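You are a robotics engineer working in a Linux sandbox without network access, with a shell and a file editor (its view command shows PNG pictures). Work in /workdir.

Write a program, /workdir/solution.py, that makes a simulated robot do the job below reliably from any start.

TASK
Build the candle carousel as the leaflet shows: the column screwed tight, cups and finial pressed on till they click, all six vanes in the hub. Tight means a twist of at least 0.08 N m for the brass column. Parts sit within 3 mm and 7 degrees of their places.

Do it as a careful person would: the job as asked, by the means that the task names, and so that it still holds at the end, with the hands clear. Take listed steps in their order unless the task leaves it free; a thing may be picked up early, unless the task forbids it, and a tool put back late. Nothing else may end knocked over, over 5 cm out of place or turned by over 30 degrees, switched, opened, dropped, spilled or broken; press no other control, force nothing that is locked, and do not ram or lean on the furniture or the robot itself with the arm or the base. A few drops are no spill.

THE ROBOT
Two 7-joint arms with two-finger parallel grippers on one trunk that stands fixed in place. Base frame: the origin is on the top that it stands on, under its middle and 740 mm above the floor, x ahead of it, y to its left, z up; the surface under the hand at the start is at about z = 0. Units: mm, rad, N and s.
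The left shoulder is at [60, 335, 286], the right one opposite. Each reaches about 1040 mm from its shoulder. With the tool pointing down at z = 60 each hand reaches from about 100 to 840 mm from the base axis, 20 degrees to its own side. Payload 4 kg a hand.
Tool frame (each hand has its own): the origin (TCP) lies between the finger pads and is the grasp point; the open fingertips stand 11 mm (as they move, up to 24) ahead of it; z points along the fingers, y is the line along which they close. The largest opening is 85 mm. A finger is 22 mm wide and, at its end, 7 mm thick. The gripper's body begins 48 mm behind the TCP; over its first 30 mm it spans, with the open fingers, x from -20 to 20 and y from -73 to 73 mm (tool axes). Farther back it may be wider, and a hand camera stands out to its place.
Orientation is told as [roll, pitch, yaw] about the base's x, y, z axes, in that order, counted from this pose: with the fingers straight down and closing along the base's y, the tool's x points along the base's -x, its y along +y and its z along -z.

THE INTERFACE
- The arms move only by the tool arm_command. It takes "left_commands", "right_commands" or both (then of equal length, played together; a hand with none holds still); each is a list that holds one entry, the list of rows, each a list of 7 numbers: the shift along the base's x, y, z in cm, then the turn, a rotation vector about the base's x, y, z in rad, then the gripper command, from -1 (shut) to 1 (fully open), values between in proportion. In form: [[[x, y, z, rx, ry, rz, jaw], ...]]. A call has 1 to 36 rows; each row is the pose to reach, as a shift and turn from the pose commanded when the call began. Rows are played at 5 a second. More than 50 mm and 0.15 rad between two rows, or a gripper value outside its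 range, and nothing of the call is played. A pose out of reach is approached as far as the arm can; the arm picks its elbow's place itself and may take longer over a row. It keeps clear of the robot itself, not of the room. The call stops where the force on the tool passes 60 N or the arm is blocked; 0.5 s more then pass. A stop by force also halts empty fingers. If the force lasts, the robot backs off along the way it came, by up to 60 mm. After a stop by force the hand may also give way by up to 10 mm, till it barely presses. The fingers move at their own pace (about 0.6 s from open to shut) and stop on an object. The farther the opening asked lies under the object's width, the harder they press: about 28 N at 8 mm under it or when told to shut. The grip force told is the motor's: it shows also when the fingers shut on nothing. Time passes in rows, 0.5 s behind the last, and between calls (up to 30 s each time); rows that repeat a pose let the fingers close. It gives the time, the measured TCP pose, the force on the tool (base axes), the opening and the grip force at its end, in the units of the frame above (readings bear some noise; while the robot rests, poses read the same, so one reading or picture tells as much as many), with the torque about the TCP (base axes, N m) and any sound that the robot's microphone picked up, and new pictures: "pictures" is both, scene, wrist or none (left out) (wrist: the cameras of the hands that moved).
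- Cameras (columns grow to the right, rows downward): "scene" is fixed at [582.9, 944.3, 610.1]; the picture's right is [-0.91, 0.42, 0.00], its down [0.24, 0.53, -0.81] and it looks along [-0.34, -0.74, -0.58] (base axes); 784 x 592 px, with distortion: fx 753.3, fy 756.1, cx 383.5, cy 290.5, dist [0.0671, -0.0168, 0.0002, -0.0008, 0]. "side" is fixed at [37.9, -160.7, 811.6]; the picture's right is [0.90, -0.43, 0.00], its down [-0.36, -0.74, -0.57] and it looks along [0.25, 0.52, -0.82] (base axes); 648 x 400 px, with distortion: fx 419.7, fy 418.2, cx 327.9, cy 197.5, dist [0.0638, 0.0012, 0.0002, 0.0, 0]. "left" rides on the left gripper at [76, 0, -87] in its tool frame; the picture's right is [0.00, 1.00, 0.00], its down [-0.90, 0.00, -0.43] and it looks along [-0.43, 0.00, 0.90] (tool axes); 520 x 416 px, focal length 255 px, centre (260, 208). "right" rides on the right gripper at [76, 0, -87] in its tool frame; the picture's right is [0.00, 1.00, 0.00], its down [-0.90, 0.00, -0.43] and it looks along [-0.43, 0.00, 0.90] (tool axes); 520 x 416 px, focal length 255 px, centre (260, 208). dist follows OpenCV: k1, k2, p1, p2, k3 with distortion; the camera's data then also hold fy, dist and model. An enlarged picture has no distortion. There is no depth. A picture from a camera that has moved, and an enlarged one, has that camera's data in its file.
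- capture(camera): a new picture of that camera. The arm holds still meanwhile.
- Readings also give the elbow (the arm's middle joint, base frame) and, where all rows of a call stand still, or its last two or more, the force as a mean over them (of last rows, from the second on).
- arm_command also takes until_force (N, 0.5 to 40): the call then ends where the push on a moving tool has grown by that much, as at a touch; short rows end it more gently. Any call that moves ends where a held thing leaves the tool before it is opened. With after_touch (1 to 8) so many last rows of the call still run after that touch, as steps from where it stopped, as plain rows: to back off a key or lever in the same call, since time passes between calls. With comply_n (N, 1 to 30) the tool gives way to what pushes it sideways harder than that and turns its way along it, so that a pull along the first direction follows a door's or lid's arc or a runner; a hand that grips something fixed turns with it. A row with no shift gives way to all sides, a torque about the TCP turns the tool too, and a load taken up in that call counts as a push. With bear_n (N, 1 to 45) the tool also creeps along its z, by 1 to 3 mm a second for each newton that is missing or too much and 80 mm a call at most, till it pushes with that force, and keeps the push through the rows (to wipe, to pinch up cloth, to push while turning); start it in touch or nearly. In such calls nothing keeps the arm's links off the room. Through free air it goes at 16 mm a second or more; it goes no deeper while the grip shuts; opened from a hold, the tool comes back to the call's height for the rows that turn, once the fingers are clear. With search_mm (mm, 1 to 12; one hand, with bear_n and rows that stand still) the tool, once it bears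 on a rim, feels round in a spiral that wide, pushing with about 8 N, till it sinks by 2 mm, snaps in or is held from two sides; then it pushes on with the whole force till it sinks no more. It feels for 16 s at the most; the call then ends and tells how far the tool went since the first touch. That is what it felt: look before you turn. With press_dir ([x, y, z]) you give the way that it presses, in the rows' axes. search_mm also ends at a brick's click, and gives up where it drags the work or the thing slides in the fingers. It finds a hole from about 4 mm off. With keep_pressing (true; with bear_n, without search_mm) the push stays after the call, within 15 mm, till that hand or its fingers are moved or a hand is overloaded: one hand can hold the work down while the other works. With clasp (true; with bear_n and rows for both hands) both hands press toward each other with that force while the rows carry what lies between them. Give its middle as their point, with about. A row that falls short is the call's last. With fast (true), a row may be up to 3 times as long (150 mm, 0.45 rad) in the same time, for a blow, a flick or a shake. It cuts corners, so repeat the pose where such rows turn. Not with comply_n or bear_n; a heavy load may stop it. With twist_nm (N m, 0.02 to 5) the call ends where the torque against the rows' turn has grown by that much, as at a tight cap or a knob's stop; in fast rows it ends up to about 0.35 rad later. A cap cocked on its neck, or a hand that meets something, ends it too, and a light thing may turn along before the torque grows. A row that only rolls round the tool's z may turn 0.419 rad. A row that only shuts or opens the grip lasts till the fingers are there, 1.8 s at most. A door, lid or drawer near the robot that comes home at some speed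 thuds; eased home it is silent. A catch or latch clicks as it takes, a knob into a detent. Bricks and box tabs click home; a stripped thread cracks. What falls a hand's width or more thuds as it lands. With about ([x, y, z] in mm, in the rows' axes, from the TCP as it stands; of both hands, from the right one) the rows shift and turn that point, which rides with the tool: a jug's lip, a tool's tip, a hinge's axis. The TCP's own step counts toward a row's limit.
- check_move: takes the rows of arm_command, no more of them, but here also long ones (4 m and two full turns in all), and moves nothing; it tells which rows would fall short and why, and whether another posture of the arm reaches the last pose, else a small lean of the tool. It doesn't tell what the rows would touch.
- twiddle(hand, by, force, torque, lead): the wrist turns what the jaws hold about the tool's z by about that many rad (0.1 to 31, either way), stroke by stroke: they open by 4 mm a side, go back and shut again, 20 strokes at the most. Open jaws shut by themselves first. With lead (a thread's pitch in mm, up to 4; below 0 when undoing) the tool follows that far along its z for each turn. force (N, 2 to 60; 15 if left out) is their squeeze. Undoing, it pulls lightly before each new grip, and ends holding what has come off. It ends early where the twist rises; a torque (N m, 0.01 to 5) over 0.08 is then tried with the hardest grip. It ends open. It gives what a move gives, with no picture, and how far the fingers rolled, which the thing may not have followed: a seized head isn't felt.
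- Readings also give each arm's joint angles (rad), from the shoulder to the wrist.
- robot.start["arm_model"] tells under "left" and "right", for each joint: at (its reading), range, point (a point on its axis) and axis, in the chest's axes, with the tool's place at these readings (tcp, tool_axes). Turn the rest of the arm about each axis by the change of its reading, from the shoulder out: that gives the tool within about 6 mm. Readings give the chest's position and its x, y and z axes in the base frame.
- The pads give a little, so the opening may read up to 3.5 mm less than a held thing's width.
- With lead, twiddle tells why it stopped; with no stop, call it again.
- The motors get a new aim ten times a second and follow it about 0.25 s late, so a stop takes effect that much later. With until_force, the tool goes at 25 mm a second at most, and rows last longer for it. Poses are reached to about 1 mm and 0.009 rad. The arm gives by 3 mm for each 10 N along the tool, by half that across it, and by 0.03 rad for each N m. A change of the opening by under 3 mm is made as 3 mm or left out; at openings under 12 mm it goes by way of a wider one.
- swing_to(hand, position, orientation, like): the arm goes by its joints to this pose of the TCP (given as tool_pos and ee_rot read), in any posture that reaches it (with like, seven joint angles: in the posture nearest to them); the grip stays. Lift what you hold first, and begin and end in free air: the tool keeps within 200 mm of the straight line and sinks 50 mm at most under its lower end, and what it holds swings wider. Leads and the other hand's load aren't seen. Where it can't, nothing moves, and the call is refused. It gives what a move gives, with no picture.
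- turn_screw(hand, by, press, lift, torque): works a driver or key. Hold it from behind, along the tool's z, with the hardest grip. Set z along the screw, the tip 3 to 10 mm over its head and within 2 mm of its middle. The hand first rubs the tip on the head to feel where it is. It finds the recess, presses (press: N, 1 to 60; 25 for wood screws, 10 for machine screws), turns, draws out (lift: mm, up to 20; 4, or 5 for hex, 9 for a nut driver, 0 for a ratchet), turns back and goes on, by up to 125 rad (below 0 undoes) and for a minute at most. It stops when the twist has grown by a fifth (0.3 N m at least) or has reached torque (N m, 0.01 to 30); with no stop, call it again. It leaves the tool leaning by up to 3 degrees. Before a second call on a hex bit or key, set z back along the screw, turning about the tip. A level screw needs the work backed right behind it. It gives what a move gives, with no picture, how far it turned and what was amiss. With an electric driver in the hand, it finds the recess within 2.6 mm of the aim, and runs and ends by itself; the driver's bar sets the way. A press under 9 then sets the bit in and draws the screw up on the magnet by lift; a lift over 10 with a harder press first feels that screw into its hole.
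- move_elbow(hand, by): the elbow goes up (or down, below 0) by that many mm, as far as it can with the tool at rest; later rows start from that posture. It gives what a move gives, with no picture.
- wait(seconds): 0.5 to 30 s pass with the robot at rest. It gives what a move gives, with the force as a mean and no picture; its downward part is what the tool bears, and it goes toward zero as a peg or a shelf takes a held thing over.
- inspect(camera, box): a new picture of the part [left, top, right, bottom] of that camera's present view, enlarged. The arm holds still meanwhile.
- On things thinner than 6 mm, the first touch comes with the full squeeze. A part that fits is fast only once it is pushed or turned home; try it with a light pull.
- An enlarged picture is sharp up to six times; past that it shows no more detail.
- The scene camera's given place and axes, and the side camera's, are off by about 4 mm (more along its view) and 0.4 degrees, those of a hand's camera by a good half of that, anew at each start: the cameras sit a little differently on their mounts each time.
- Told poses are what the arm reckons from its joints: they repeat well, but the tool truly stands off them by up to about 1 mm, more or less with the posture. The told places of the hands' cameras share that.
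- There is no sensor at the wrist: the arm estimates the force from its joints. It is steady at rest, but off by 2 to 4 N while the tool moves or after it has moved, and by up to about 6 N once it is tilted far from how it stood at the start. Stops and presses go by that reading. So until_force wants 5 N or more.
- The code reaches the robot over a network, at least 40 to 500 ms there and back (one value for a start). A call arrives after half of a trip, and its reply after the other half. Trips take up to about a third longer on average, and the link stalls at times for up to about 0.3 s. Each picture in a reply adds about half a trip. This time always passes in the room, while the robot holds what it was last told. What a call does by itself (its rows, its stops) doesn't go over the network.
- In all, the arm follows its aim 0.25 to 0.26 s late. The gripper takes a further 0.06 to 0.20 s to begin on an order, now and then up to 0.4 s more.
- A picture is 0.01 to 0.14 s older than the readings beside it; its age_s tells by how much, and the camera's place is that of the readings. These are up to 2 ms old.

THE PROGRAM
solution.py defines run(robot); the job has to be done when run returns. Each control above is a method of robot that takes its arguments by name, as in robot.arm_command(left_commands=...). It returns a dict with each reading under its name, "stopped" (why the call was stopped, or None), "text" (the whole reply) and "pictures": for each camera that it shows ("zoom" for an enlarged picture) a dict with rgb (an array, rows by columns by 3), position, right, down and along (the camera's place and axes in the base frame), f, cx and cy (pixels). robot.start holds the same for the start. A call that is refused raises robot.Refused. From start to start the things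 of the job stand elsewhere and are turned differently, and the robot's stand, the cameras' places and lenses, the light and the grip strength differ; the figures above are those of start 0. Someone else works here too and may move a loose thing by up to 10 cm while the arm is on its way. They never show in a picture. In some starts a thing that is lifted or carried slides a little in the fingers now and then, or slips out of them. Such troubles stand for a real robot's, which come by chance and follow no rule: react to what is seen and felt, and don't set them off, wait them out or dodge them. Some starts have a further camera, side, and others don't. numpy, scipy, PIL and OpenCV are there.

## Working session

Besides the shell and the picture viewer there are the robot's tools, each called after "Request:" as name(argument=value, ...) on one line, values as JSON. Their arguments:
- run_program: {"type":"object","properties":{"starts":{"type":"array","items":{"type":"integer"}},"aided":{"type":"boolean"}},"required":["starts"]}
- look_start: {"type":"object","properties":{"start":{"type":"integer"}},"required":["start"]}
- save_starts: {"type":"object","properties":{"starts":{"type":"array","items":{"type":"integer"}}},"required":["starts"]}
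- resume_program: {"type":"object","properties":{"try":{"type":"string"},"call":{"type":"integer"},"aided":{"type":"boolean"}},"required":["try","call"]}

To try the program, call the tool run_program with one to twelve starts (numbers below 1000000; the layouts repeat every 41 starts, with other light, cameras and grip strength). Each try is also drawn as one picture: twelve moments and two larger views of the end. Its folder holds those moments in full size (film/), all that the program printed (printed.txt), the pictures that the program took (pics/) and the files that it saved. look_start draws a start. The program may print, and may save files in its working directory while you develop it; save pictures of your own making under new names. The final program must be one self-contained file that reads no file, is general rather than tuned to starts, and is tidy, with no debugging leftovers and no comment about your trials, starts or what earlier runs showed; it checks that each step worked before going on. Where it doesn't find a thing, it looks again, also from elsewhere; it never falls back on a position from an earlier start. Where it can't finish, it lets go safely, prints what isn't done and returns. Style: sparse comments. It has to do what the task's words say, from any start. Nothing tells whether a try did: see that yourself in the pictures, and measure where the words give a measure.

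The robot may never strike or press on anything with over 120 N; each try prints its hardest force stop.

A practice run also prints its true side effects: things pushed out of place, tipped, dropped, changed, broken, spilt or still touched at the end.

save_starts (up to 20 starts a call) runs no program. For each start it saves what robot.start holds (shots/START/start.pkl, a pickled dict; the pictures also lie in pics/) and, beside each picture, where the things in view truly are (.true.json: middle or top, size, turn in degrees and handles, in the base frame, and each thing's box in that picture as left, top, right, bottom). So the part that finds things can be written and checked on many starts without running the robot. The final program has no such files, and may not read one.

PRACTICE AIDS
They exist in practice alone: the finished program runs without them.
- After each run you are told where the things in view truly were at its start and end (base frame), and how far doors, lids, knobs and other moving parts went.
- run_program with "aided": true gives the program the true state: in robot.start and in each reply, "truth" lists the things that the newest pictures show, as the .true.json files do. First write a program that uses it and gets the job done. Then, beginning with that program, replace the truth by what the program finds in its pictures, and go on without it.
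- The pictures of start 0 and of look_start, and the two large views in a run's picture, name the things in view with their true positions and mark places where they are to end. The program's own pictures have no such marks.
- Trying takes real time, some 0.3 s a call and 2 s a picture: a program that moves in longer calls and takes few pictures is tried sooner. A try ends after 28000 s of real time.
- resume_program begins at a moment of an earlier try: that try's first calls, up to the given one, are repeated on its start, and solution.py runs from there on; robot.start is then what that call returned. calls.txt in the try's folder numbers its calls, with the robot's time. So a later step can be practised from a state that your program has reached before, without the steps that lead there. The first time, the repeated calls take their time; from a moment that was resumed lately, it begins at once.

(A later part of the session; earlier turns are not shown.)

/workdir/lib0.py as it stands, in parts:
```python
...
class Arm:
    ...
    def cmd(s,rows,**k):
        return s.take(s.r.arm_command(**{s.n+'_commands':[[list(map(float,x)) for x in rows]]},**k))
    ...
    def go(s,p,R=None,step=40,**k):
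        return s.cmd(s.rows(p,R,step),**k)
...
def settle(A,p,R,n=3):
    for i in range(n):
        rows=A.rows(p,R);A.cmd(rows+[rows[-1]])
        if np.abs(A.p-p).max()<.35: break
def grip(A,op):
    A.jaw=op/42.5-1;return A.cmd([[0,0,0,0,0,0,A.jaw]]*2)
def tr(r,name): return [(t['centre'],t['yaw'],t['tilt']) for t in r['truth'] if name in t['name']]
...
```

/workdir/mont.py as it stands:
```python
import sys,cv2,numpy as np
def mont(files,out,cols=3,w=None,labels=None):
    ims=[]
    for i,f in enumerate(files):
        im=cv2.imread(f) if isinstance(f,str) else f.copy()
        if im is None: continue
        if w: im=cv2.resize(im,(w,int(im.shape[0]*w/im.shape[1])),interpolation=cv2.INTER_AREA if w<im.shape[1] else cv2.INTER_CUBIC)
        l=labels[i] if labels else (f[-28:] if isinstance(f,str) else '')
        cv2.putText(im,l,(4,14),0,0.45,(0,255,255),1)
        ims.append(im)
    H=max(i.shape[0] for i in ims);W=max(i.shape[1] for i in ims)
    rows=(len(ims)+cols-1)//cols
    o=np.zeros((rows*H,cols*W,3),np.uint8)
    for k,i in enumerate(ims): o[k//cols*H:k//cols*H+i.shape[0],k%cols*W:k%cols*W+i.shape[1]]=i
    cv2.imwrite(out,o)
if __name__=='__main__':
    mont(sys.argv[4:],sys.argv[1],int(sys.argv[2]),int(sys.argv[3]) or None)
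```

View /workdir/tmp/m1.png

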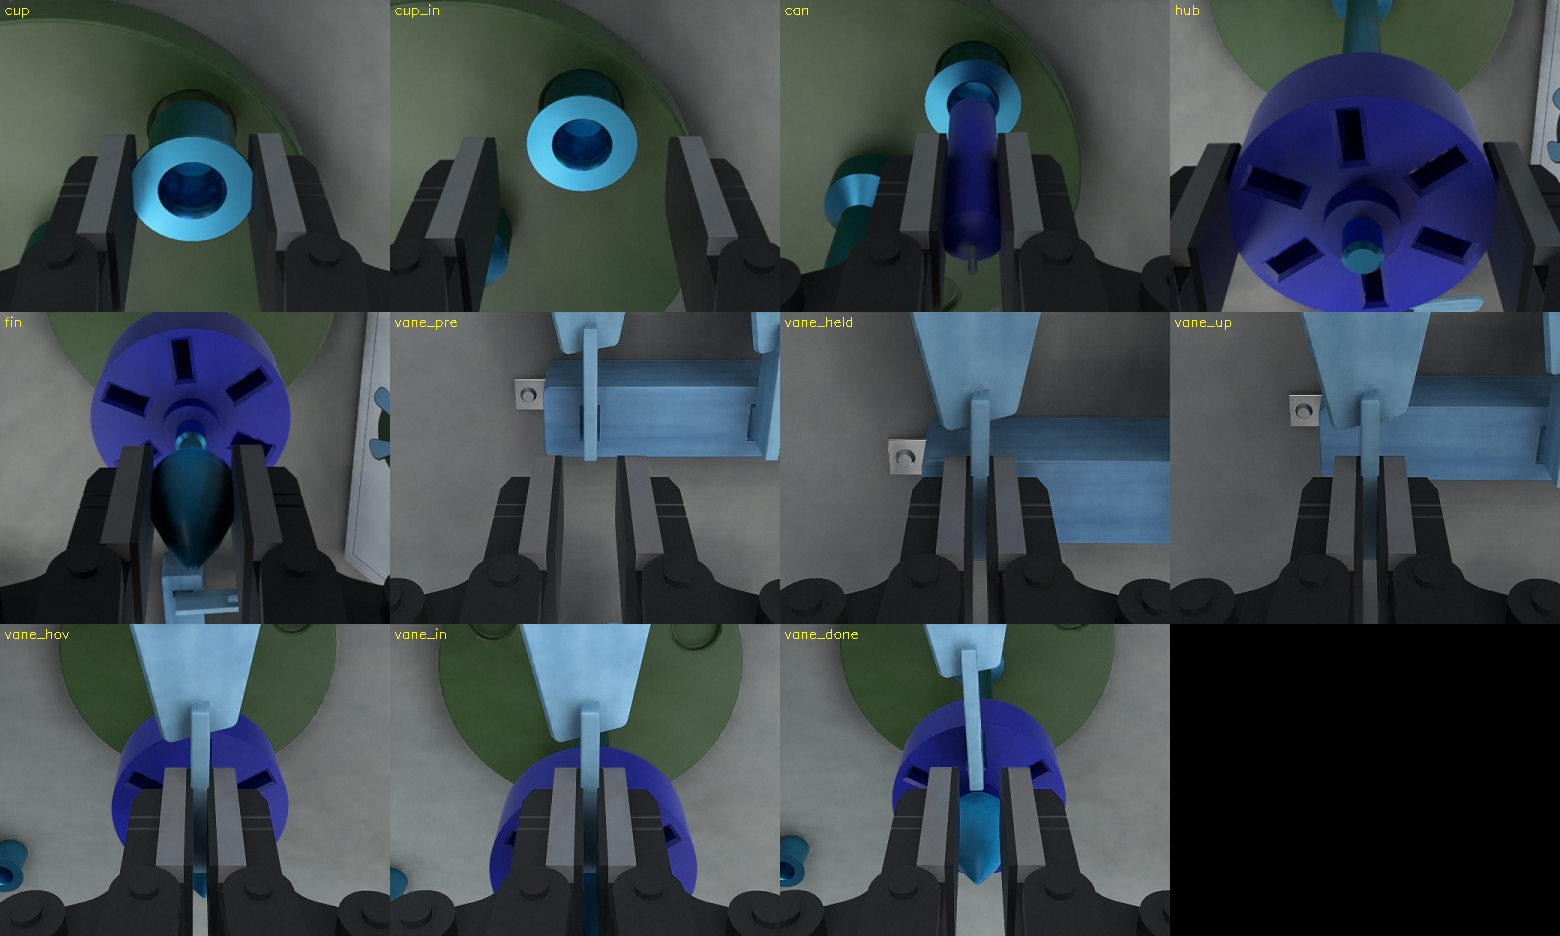

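View /workdir/tmp/m2.png

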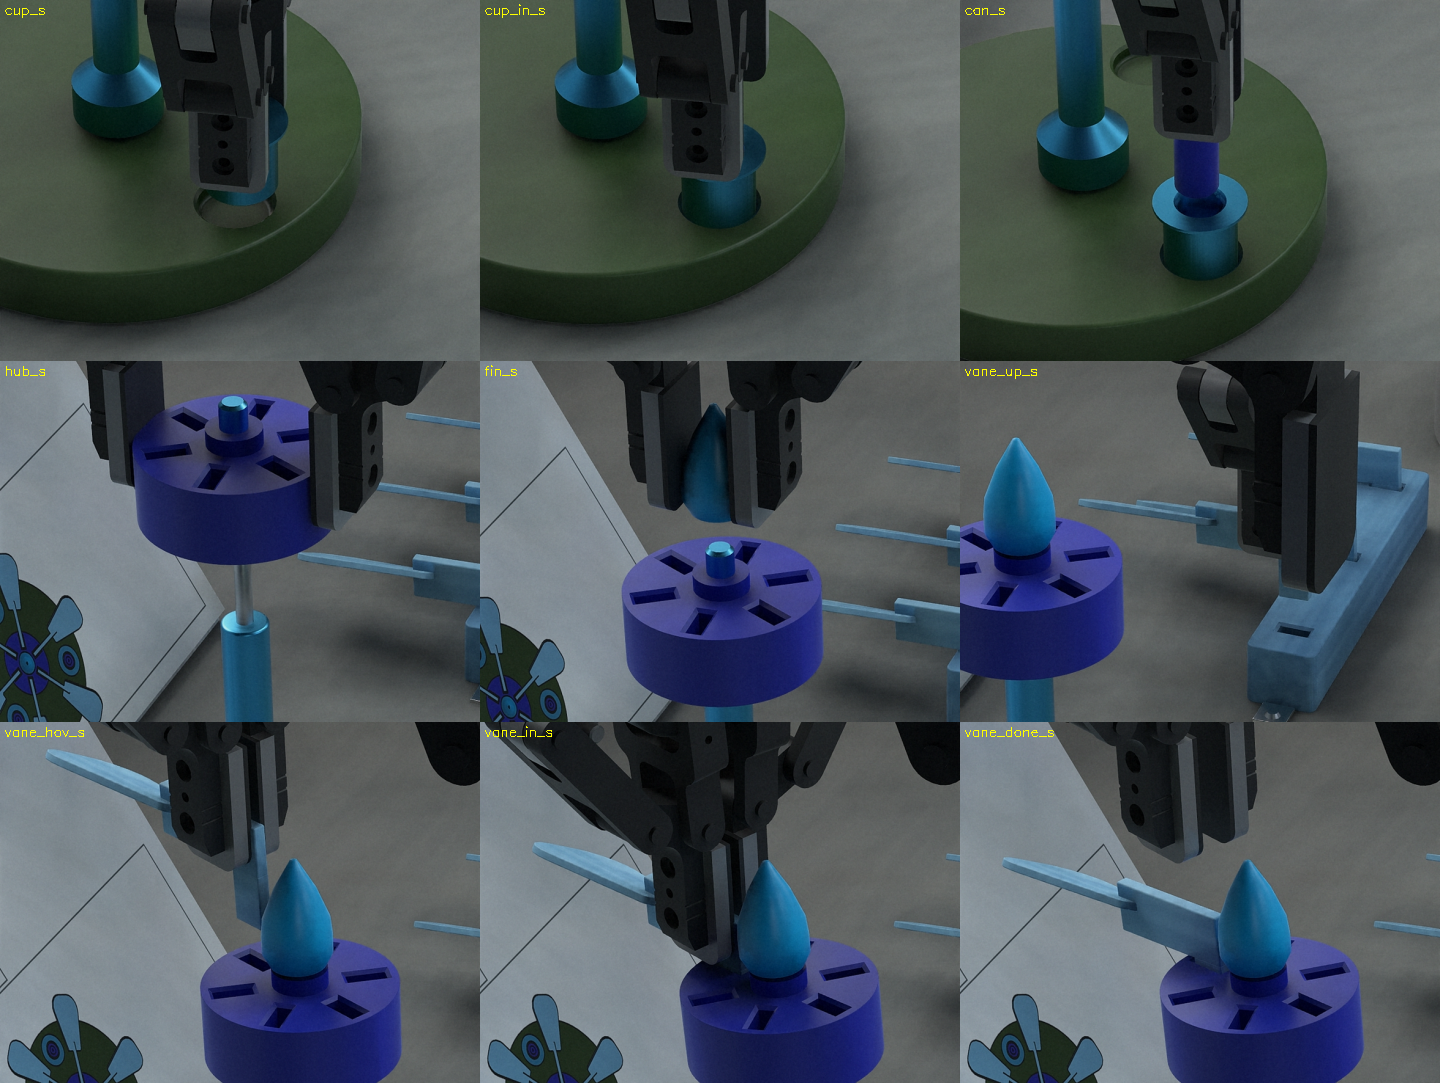

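```bash
cd /workdir; sed -n 24,108p runs/011_start0/calls.txt | awk '{printf "%s:%s:%s  ", $1,$2,substr($4,1,4)}'; sed -i 's/im=cv2.imread(f) if isinstance(f,str) else f.copy()/im=cv2.imread(f) if isinstance(f,str) else np.ascontiguousarray(f[...,::-1])/' mont.py
```

```text
24:104.5:insp  25:153.8:twid  26:155.8:arm_  27:158.4:arm_  28:162.7:arm_  29:164.3:arm_  30:165.3:arm_  31:165.6:capt  32:167.8:arm_  33:170.1:arm_  34:171.7:arm_  35:173.2:arm_  36:173.4:capt  37:175.0:arm_  38:177.3:arm_  39:180.2:arm_  40:181.4:arm_  41:183.3:arm_  42:185.1:arm_  43:187.2:arm_  44:189.1:arm_  45:190.3:arm_  46:190.6:insp  47:191.0:insp  48:194.4:arm_  49:197.6:arm_  50:201.6:arm_  51:205.6:arm_  52:208.0:arm_  53:208.3:capt  54:209.5:arm_  55:209.8:insp  56:210.2:insp  57:212.0:arm_  58:214.3:arm_  59:216.2:arm_  60:217.3:arm_  61:218.9:arm_  62:220.7:arm_  63:223.0:arm_  64:224.6:arm_  65:225.8:arm_  66:226.1:insp  67:226.5:insp  68:232.4:arm_  69:235.4:arm_  70:237.0:arm_  71:237.3:capt  72:239.1:arm_  73:242.2:arm_  74:244.2:arm_  75:245.4:arm_  76:247.5:arm_  77:249.5:arm_  78:251.7:arm_  79:252.9:arm_  80:254.1:arm_  81:254.4:insp  82:254.8:insp  83:262.9:arm_  84:264.3:arm_  85:265.3:arm_  86:265.6:capt  87:267.2:arm_  88:269.3:arm_  89:271.5:arm_  90:272.7:arm_  91:274.3:arm_  92:276.3:arm_  93:278.4:arm_  94:279.6:arm_  95:280.8:arm_  96:281.1:insp  97:281.6:insp  98:286.5:arm_  99:289.6:arm_  100:293.6:arm_  101:295.7:arm_  102:296.7:arm_  103:297.0:capt  104:297.4:capt  105:300.7:arm_  106:302.2:arm_  107:306.2:arm_  108:310.0:arm_  
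```

```bash
cd /workdir; cp lib0.py solution.py; cat >> solution.py <<'E'
def run(robot):
    L=Arm(robot,'left');L.jaw=-1
    def T(name): return tr(robot.capture(camera='scene'),name)
    def say(t):
        r=L.last;print(t,L.p,L.F,r['stopped'],[l for l in r['text'].split('\n') if not l.startswith(('left','right','chest','clock'))],[k for k in r if not k.startswith(('left','right','chest','clock'))])
    def dn(A,mm,f,step=1.):
        n=min(36,int(mm/step));A.cmd([[0,0,-.1*step*k,0,0,0,A.jaw] for k in range(1,n+1)],until_force=f);say(f'down{f}')
    z=L.p[2];p=L.p.copy()
    dn(L,9,10);print(T('cup')[1]);dn(L,3,15,.5);print(T('cup')[1]);dn(L,3,15,.5);print(T('cup')[1]);dn(L,3,15,.5);print(T('cup')[1])
    grip(L,40);say('open');L.go((*p[:2],75));grip(L,0);say('shut')
    dn(L,20,6);print(T('cup')[1])
    for i in range(4):
        dn(L,2,20,.5);print(T('cup')[1])
    L.go(L.p+[0,0,30]);say('up');print(T('cup')[1])
E
```

```text
(no output)
```

Request:
resume_program(try="011_start0", call=45, aided=true)

```text
start 0: the program ran to its end; ended at 218 s after 23 calls; force stops 0; side effects: none; picture: runs/012_start0/film.png
truly, at the start (base frame, mm): carousel base middle [274.0, 264.0, 15.0], turned -153.0 degrees; chime candle middle [587.0, 453.0, 36.0], turned -135.0 degrees; chime candle middle [555.0, 421.0, 36.0], turned -135.0 degrees; chime candle middle [523.0, 389.0, 36.0], turned -135.0 degrees; fan hub middle [255.0, 508.0, 18.0], turned -108.0 degrees; fan vane middle [90.0, 215.0, 24.0], turned -45.0 degrees; fan vane middle [51.0, 176.0, 24.0], turned -45.0 degrees; fan vane middle [12.0, 137.0, 24.0], turned -45.0 degrees; fan vane middle [206.0, 98.0, 24.0], turned -45.0 degrees; fan vane middle [167.0, 59.0, 24.0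], turned -45.0 degrees; fan vane middle [128.0, 20.0, 24.0], turned -45.0 degrees; brass column middle [440.0, 301.0, 71.0], turned -125.0 degrees; brass cup middle [401.0, 434.0, 12.0], turned -112.0 degrees; brass cup middle [409.0, 347.0, 12.0], turned -136.0 degrees; brass cup middle [461.0, 448.0, 12.0], turned -152.0 degrees; flame finial middle [352.0, 463.0, 16.0], turned -121.0 degrees
truly, at the end (base frame, mm): carousel base middle [330.0, 253.0, 15.0], turned -104.0 degrees; chime candle middle [587.0, 453.0, 36.0], turned -135.0 degrees; chime candle middle [555.0, 421.0, 36.0], turned -135.0 degrees; chime candle middle [523.0, 389.0, 36.0], turned -135.0 degrees; fan hub middle [255.0, 508.0, 18.0], turned -108.0 degrees; fan vane middle [90.0, 215.0, 24.0], turned -45.0 degrees; fan vane middle [51.0, 176.0, 24.0], turned -45.0 degrees; fan vane middle [12.0, 137.0, 24.0], turned -45.0 degrees; fan vane middle [206.0, 98.0, 24.0], turned -45.0 degrees; fan vane middle [167.0, 59.0, 24.0], turned -45.0 degrees; fan vane middle [128.0, 20.0, 24.0], turned -45.0 degrees; brass column middle [330.0, 253.0, 91.0], turned -166.0 degrees; brass cup middle [401.0, 434.0, 12.0], turned -112.0 degrees; brass cup middle [314.0, 307.0, 27.0], turned -80.0 degrees; brass cup middle [461.0, 448.0, 12.0], turned -152.0 degrees; flame finial middle [352.0, 463.0, 16.0], turned -121.0 degrees
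down10 [314.4 306.6  56.7] [-1.3 -1.3 -0.5] None [] ['stopped', 'text', 'truth', 'pictures']
([314.0, 307.0, 31.0], -82.0, 0)
down15 [314.4 306.3  54. ] [-2.3 -1.1  2.5] None [] ['stopped', 'text', 'truth', 'pictures']
([314.0, 306.0, 28.0], -82.0, 0)
down15 [314.3 306.5  53.8] [-2.3 -1.6  7.7] None [] ['stopped', 'text', 'truth', 'pictures']
([314.0, 307.0, 28.0], -81.0, 0)
down15 [314.3 306.7  51.7] [-2.6 -1.8 11.9] None [] ['stopped', 'text', 'truth', 'pictures']
([314.0, 307.0, 28.0], -80.0, 0)
open [314.  306.7  51.7] [-1.3 -0.4 -0.3] None [] ['stopped', 'text', 'truth', 'pictures']
shut [313.4 307.   70.1] [-0.3 -0.5 -1.1] None [] ['stopped', 'text', 'truth', 'pictures']
down6 [313.8 306.7  64.1] [-1.3 -1.8  0.1] stopped in row 9 (left hand): the force on the tool changed by as much as was asked; the commanded pose now lies on the row's line, as far along as the tool got ["stopped in row 9 (left hand): the force on the tool changed by as much as was asked; the commanded pose now lies on the row's line, as far along as the tool got"] ['stopped', 'text', 'stopped in row 9 (left hand)', 'truth', 'pictures']
([314.0, 307.0, 28.0], -79.0, 0)
down20 [313.9 306.7  64. ] [-2.  -1.7  5. ] None [] ['stopped', 'text', 'truth', 'pictures']
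([314.0, 307.0, 28.0], -79.0, 0)
down20 [314.2 306.8  63.8] [-2.8 -1.5 10.9] None [] ['stopped', 'text', 'truth', 'pictures']
([314.0, 307.0, 28.0], -79.0, 0)
down20 [314.3 306.8  63. ] [-3.  -2.2 13.9] None ['heard: snap'] ['stopped', 'text', 'heard', 'truth', 'pictures']
([314.0, 306.0, 27.0], -80.0, 0)
down20 [314.3 306.8  63. ] [-3.5 -1.6 19.4] None [] ['stopped', 'text', 'truth', 'pictures']
([314.0, 307.0, 27.0], -80.0, 0)
up [313.4 306.8  85.6] [-0.1 -0.9 -0.7] None [] ['stopped', 'text', 'truth', 'pictures']
([314.0, 307.0, 27.0], -80.0, 0)
```

```bash
cd /workdir
cp lib0.py solution.py; cat >> solution.py <<'E'
def run(robot):
    L=Arm(robot,'left');L.jaw=36/42.5-1
    def T(name): return tr(robot.capture(camera='scene'),name)
    def say(t):
        r=L.last;print(t,L.p,L.F,L.op,str(r['stopped'])[:20],r.get('heard'))
    def dn(A,mm,f,step=1.):
        n=min(36,int(mm/step));A.cmd([[0,0,-.1*step*k,0,0,0,A.jaw] for k in range(1,n+1)],until_force=f);say(f'down{f}')
    p=L.p.copy();L.go((*p[:2],236));grip(L,0);settle(L,np.array([*p[:2],228]),L.R);say('shut')
    dn(L,20,6);print(T('fin'))
    for i in range(5):
        dn(L,2,20,.5);print(T('fin'),T('hub'))
    L.go(L.p+[0,0,30]);say('up');print(T('fin'),T('hub'),T('candle'))
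E
python3 - <<'E'
import json,glob,numpy as np
rows=[]
for s in range(40):
    d={}
    for f in glob.glob(f'/workdir/shots/{s}/pics/*.true.json'):
        j=json.load(open(f)); L=j if isinstance(j,list) else j.get('things',j)
        for t in L:
            c=t.get('centre') or t.get('middle'); d[(t['name'],tuple(c))]=t
    if not d: continue
    def rl(n): return [np.hypot(c[0]-60,c[1]-330) for (m,c) in d if n in m]
    b=[c for (m,c) in d if 'base' in m][0]
    P=[(m,np.array(c[:2])) for (m,c) in d if any(k in m for k in('cup','hub','fin','column'))]
    gap=min(np.linalg.norm(a[1]-c[1]) for i,a in enumerate(P) for c in P[:i])
    spot=min(np.linalg.norm(a[1]-[322,260]) for a in P if 'column' not in a[0])
    rows.append([s,rl('base')[0],np.hypot(b[0]-60,b[1]+330),min(rl('cup')),min(rl('hub') or [0]),min(rl('fin')or [0]),min(rl('col')),gap,spot,np.hypot(b[0]-322,b[1]-260)])
r=np.array(rows);np.set_printoptions(linewidth=200,suppress=True,precision=0)
for i,n in enumerate('s baseL baseR cupL hubL finL colL gap spot move'.split()): print(n,r[:,i].round().astype(int))
E
```

```text
s [ 0  1  2  3  4  5  6  7  8  9 10 11 12 13 14 15 17 18 19 20 21 22 23 24 25 26 27 28 29 30 31 32 33 34 35 36 37 38 39]
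baseL [224 268 206 250 279 272 266 233 247 238 286 250 223 215 233 246 230 211 234 231 257 274 216 219 207 202 229 237 204 218 226 219 226 258 228 226 293 220 264]
baseR [631 602 619 658 657 636 649 625 667 613 661 606 635 608 629 654 619 656 638 672 613 639 659 629 658 634 636 638 630 609 643 624 675 637 632 614 634 613 652]
cupL [349 313 345 344 236 216 419 207 316 215 218 331 285 411 289 182 312 392 335 301 293 203 374 354 357 339 334 351 365 331 345 392 348 326 354 352 373 366 341]
hubL [264 218 232 258 182 280 276 224 232 177 307 172 169 276 195 266 261 331 222 262 246 301 289 221 200 298 251 280 287 318 276 246 258 153 256 223 251 204 191]
finL [321 290 364 339 250 318 330 338 416 356 346 340 280 348 338 326 303 315 315 433 379 462 322 307 335 323 299 390 350 338 431 333 356 291 400 354 442 305 350]
colL [381 401 384 396 400 423 382 381 406 415 411 445 400 332 397 396 407 360 428 400 347 425 386 304 392 395 348 408 408 411 401 407 391 390 401 412 407 399 425]
gap [55 73 76 58 59 58 64 73 64 59 74 73 84 83 49 68 53 81 72 59 48 64 82 56 48 57 54 54 62 53 81 51 74 65 55 68 69 59 52]
spot [123 118 130 151 143 179 198  95 126 169 154 133 119 153 135 118  99 157 126 156  97 132 111 123 152 153 148 170 139 142 136 120 181 179 140 177 175 101 138]
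move [48 44 69 27 13 10  6 41 36 45 19 43 49 66 40 28 47 63 38 53 34  8 60 53 68 69 43 35 68 63 46 55 59 15 44 54 27 59 10]
```

Request:
resume_program(try="011_start0", call=102, aided=true)

```text
start 0: the program ran to its end; ended at 321 s after 26 calls; force stops 0; side effects: none; picture: runs/013_start0/film.png
truly, at the start (base frame, mm): carousel base middle [274.0, 264.0, 15.0], turned -153.0 degrees; chime candle middle [587.0, 453.0, 36.0], turned -135.0 degrees; chime candle middle [555.0, 421.0, 36.0], turned -135.0 degrees; chime candle middle [523.0, 389.0, 36.0], turned -135.0 degrees; fan hub middle [255.0, 508.0, 18.0], turned -108.0 degrees; fan vane middle [90.0, 215.0, 24.0], turned -45.0 degrees; fan vane middle [51.0, 176.0, 24.0], turned -45.0 degrees; fan vane middle [12.0, 137.0, 24.0], turned -45.0 degrees; fan vane middle [206.0, 98.0, 24.0], turned -45.0 degrees; fan vane middle [167.0, 59.0, 24.0], turned -45.0 degrees; fan vane middle [128.0, 20.0, 24.0], turned -45.0 degrees; brass column middle [440.0, 301.0, 71.0], turned -125.0 degrees; brass cup middle [401.0, 434.0, 12.0], turned -112.0 degrees; brass cup middle [409.0, 347.0, 12.0], turned -136.0 degrees; brass cup middle [461.0, 448.0, 12.0], turned -152.0 degrees; flame finial middle [352.0, 463.0, 16.0], turned -121.0 degrees
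truly, at the end (base frame, mm): carousel base middle [330.0, 253.0, 15.0], turned -104.0 degrees; chime candle middle [587.0, 453.0, 36.0], turned -135.0 degrees; chime candle middle [315.0, 306.0, 55.0], turned -123.0 degrees; chime candle middle [523.0, 389.0, 36.0], turned -135.0 degrees; fan hub middle [330.0, 252.0, 157.0], turned -131.0 degrees; fan vane middle [90.0, 215.0, 24.0], turned -45.0 degrees; fan vane middle [51.0, 176.0, 24.0], turned -45.0 degrees; fan vane middle [12.0, 137.0, 24.0], turned -45.0 degrees; fan vane middle [206.0, 98.0, 24.0], turned -45.0 degrees; fan vane middle [167.0, 59.0, 24.0], turned -45.0 degrees; fan vane middle [128.0, 20.0, 24.0], turned -45.0 degrees; brass column middle [330.0, 253.0, 91.0], turned -166.0 degrees; brass cup middle [401.0, 434.0, 12.0], turned -112.0 degrees; brass cup middle [314.0, 306.0, 28.0], turned -77.0 degrees; brass cup middle [461.0, 448.0, 12.0], turned -152.0 degrees; flame finial middle [330.0, 252.0, 182.0], turned -117.0 degrees
shut [330.2 251.4 228.4] [-1.4 -0.5 -0.4] 0.0 None None
down6 [330.7 251.3 223.2] [-1.5 -0.5  0.2] 0.0 stopped in row 9 (le None
[([330.0, 251.0, 183.0], -116.0, 2)]
down20 [330.4 251.4 222.9] [-1.5 -1.7  2.9] 0.0 None None
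[([330.0, 251.0, 183.0], -116.0, 2)] [([330.0, 253.0, 157.0], -131.0, 2)]
down20 [331.5 251.1 222.5] [-2.  -0.4  7.3] 0.0 None None
[([330.0, 251.0, 183.0], -116.0, 3)] [([330.0, 253.0, 156.0], -131.0, 3)]
down20 [331.8 250.9 222.4] [-1.2 -1.4  9.2] 0.0 None None
[([331.0, 251.0, 183.0], -116.0, 3)] [([330.0, 253.0, 156.0], -131.0, 3)]
down20 [332.  250.  221.3] [ 0.1  0.3 13.1] 0.0 None snap
[([331.0, 251.0, 182.0], -116.0, 4)] [([330.0, 252.0, 156.0], -131.0, 4)]
down20 [332.5 250.4 221.3] [-1.  -0.2 17.3] 0.0 None None
[([331.0, 251.0, 182.0], -116.0, 5)] [([330.0, 252.0, 156.0], -131.0, 4)]
up [329.4 250.8 242.5] [-1.1 -0.4 -1.6] 0.0 None None
[([330.0, 252.0, 182.0], -117.0, 1)] [([330.0, 252.0, 157.0], -131.0, 1)] [([587.0, 453.0, 36.0], -135.0, 0), ([315.0, 306.0, 55.0], -123.0, 0), ([523.0, 389.0, 36.0], -135.0, 0)]
```

```bash
cd /workdir; cat geo.py; cat t_hand.py | head -70; python3 -c "import cv2,scipy,numpy,sys;print(cv2.__version__,scipy.__version__,numpy.__version__,sys.version)"
```

```text
"""one-off shape measurement"""
from lib0 import *
from scipy.optimize import least_squares
from scipy.ndimage import map_coordinates
from mont import mont
def prep(rgb,s=1.0): return cv2.GaussianBlur(np.log(rgb.astype(np.float32)+20),(0,0),s)
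def seek(img,uv,n,w):
    t=np.stack([-n[:,1],n[:,0]],1)
    s=np.arange(-w-1,w+1.01,.5)
    pr=0
    for k in(-2,-1,0,1,2):
        q=(uv[:,None]+s[None,:,None]*n[:,None]+k*t[:,None]).astype(np.float32)
        pr=pr+cv2.remap(img,q[...,0],q[...,1],cv2.INTER_CUBIC,borderMode=cv2.BORDER_REPLICATE)/5
    g=np.linalg.norm(pr[:,2:]-pr[:,:-2],axis=2);s=s[1:-1]
    pk=(g[:,1:-1]>g[:,:-2])&(g[:,1:-1]>=g[:,2:])
    sc=np.where(pk,np.sqrt(g[:,1:-1])*np.exp(-.5*(s[1:-1]/(.6*w))**2),0)
    i=sc.argmax(1)+1;r=np.arange(len(i))
    a,b,c=g[r,i-1],g[r,i],g[r,i+1]
    d=s[i]+.25*(a-c)/np.minimum(a-2*b+c,-1e-9)
    return d,np.where(sc.max(1)>0,b,0)
def lathe(prof,rings,eye,N=90):
    prof=np.array(prof,float);d=np.diff(prof,axis=0);ln=np.linalg.norm(d,axis=1);n=np.stack([d[:,1],-d[:,0]],1)/ln[:,None]
    rho=np.hypot(*eye[:2]);a0=np.arctan2(eye[1],eye[0])
    P=[];T=[];V=[]
    a=np.arange(N)*2*np.pi/N
    e=np.stack([np.cos(a),np.sin(a),0*a],1)
    for i in range(1,len(prof)-1):
        r,z=prof[i];p=e*r+[0,0,z]
        f=[n[k,0]*(rho*np.cos(a-a0)-r)+n[k,1]*(eye[2]-z)>0 for k in(i-1,i)]
        P.append(p);T.append(np.stack([-e[:,1],e[:,0],0*a],1));V.append((f[0]|f[1]) if i in rings else f[0]^f[1])
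    for k in range(len(d)):
        if abs(n[k,0])<1e-3: continue
        c=(prof[k,0]-n[k,1]*(eye[2]-prof[k,1])/n[k,0])/rho
        for sg in(1,-1):
            b=a0+sg*np.arccos(np.clip(c,-1,1));u=np.array([np.cos(b),np.sin(b),0])
            t=np.linspace(.1,.9,8)[:,None]
            rz=prof[k]+t*d[k]
            P.append(rz[:,:1]*u+rz[:,1:]*[0,0,1]);T.append(np.tile((d[k,0]*u+[0,0,d[k,1]])/ln[k],(8,1)));V.append(np.full(8,abs(c)<1))
    P,T,V=map(np.concatenate,(P,T,V))
    return P,T,V
def hidden(prof,P,eye):
    prof=np.array(prof,float)
    m=np.zeros((int(prof[:,1].max()*10)+30,int(prof[:,0].max()*10)+30),np.uint8)
    pl=np.vstack([prof,prof[::-1]*[-1,1]])
    cv2.fillPoly(m,[np.round(pl*10+[0,10]).astype(np.int32)],1);m=cv2.erode(m,np.ones((5,5)))
    u=eye-P;u/=np.linalg.norm(u,axis=1)[:,None]
    Q=P[:,None]+u[:,None]*np.arange(.5,150,.5)[None,:,None]
    r=np.clip((np.hypot(Q[...,0],Q[...,1])*10).astype(int),0,m.shape[1]-1);z=np.clip((Q[...,2]*10+10).astype(int),0,m.shape[0]-1)
    return m[z,r].any(1)
def line(a,b,n=10):
    a,b=np.array(a,float),np.array(b,float);t=np.linspace(.08,.92,n)[:,None]
    return a+t*(b-a),np.tile((b-a)/np.linalg.norm(b-a),(n,1)),np.ones(n,bool)
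def cat(*L): return tuple(np.concatenate(x) for x in zip(*L))
def solve(views,model,par,free,wins=(14,10,7,5,3,3,2),prior=None,out='tmp/m1.png',cols=3,scale=2):
    """views: list of pics; model(par,k,vis)-> (cam,P,T,V)"""
    imgs=[prep(v['rgb']) for v in views]
    x0=np.array([par[k] for k in free],float)
    for w in wins:
        obs=[]
        for k in range(len(views)):
            c,P,T,V=model(par,k,True)
            uv=proj(c,P);t=proj(c,P+.05*T)-uv;t/=np.linalg.norm(t,axis=1)[:,None]+1e-12;n=np.stack([-t[:,1],t[:,0]],1)
            h,wd=imgs[k].shape[:2]
            V=V&(uv[:,0]>3)&(uv[:,0]<wd-4)&(uv[:,1]>3)&(uv[:,1]<h-4)
            d,g=seek(imgs[k],uv[V],n[V],w)
            ok=g>.015
            idx=np.flatnonzero(V)[ok]
            obs.append((idx,uv[idx]+d[ok,None]*n[idx],n[idx],np.sqrt(np.minimum(g[ok]/.06,1)),np.flatnonzero(V)))
        def res(x):
            p={**par,**dict(zip(free,x))};r=[]
            for k,(idx,q,n,wt,_) in enumerate(obs):
                c,P,T,V=model(p,k,False)
                e=((proj(c,P[idx])-q)*n).sum(1);fs=max(.6,w/5)
                r.append(np.sign(e)*fs*np.sqrt(np.log1p((e/fs)**2))*wt*.5)
            r.append(np.array([(x[i]-x0[i])/(prior or {}).get(f,3) for i,f in enumerate(free)]))
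            return np.concatenate(r)
        s=least_squares(res,[par[k] for k in free],max_nfev=12)
        par={**par,**dict(zip(free,s.x))}
    print('median res',np.median(abs(s.fun)).round(3),{k:round(float(par[k]),3) for k in free})
    ims=[]
    for k,v in enumerate(views):
        im=cv2.resize((255*(v['rgb'][...,::-1]/255.)**.7).astype(np.uint8),None,fx=scale,fy=scale,interpolation=cv2.INTER_CUBIC)
        c,P,T,V=model(par,k,True)
        for u in proj(c,P[V]): cv2.circle(im,tuple(np.round(((u+.5)*scale-.5)*16).astype(int)),14,(255,255,0),-1,cv2.LINE_AA,4)
        ims.append(im)
    mont(ims,out,cols)
    return par
def fix(pic,R,par,pre=''):
    Q=Rot.from_rotvec(R@np.radians([par[pre+'rx'],par[pre+'ry'],par[pre+'rz']])).as_matrix()
    return {**pic,'position':pic['position']+R@[par[pre+'tx'],par[pre+'ty'],par[pre+'tz']],**{k:Q@pic[k] for k in('right','down','along')}}
from lib0 import *
from mont import mont
import glob
out=pickle.load(open(glob.glob('runs/006_start0/**/hand.pkl',recursive=True)[0],'rb'))
ims=[]
for k in (0,2,4,6,5,7):
    pic,p,R,op=out[k]
    im=(255*(pic['rgb'][...,::-1]/255.)**0.55).astype(np.uint8).copy()
    ax=0 if k<2 or k>7 else 1
    st=20 if k%2==0 else 10
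    for u in range(-120,121,st):
        a=np.zeros(3);a[ax]=u
        q=proj(pic,[p+R@(a+[0,0,-240]),p+R@(a+[0,0,40])]).astype(int)
        cv2.line(im,tuple(q[0]),tuple(q[1]),(0,200,0) if u else (0,0,255),1)
        cv2.putText(im,str(u),(q[1][0]-10,585),0,.4,(0,255,255))
    for z in range(-240,41,st):
        a=np.zeros(3);a[ax]=120
        q=proj(pic,[p+R@(a+[0,0,z]),p+R@(-a+[0,0,z])]).astype(int)
        cv2.line(im,tuple(q[0]),tuple(q[1]),(0,200,0) if z else (0,0,255),1)
        cv2.putText(im,str(z),(5,q[1][1]),0,.4,(0,255,255))
    ims.append(im)
mont(ims,'tmp/m1.png',2)
4.12.0 1.16.1 2.3.5 3.13.15 (main, Aug  5 2026, 12:25:43) [GCC 15.3.0]
```

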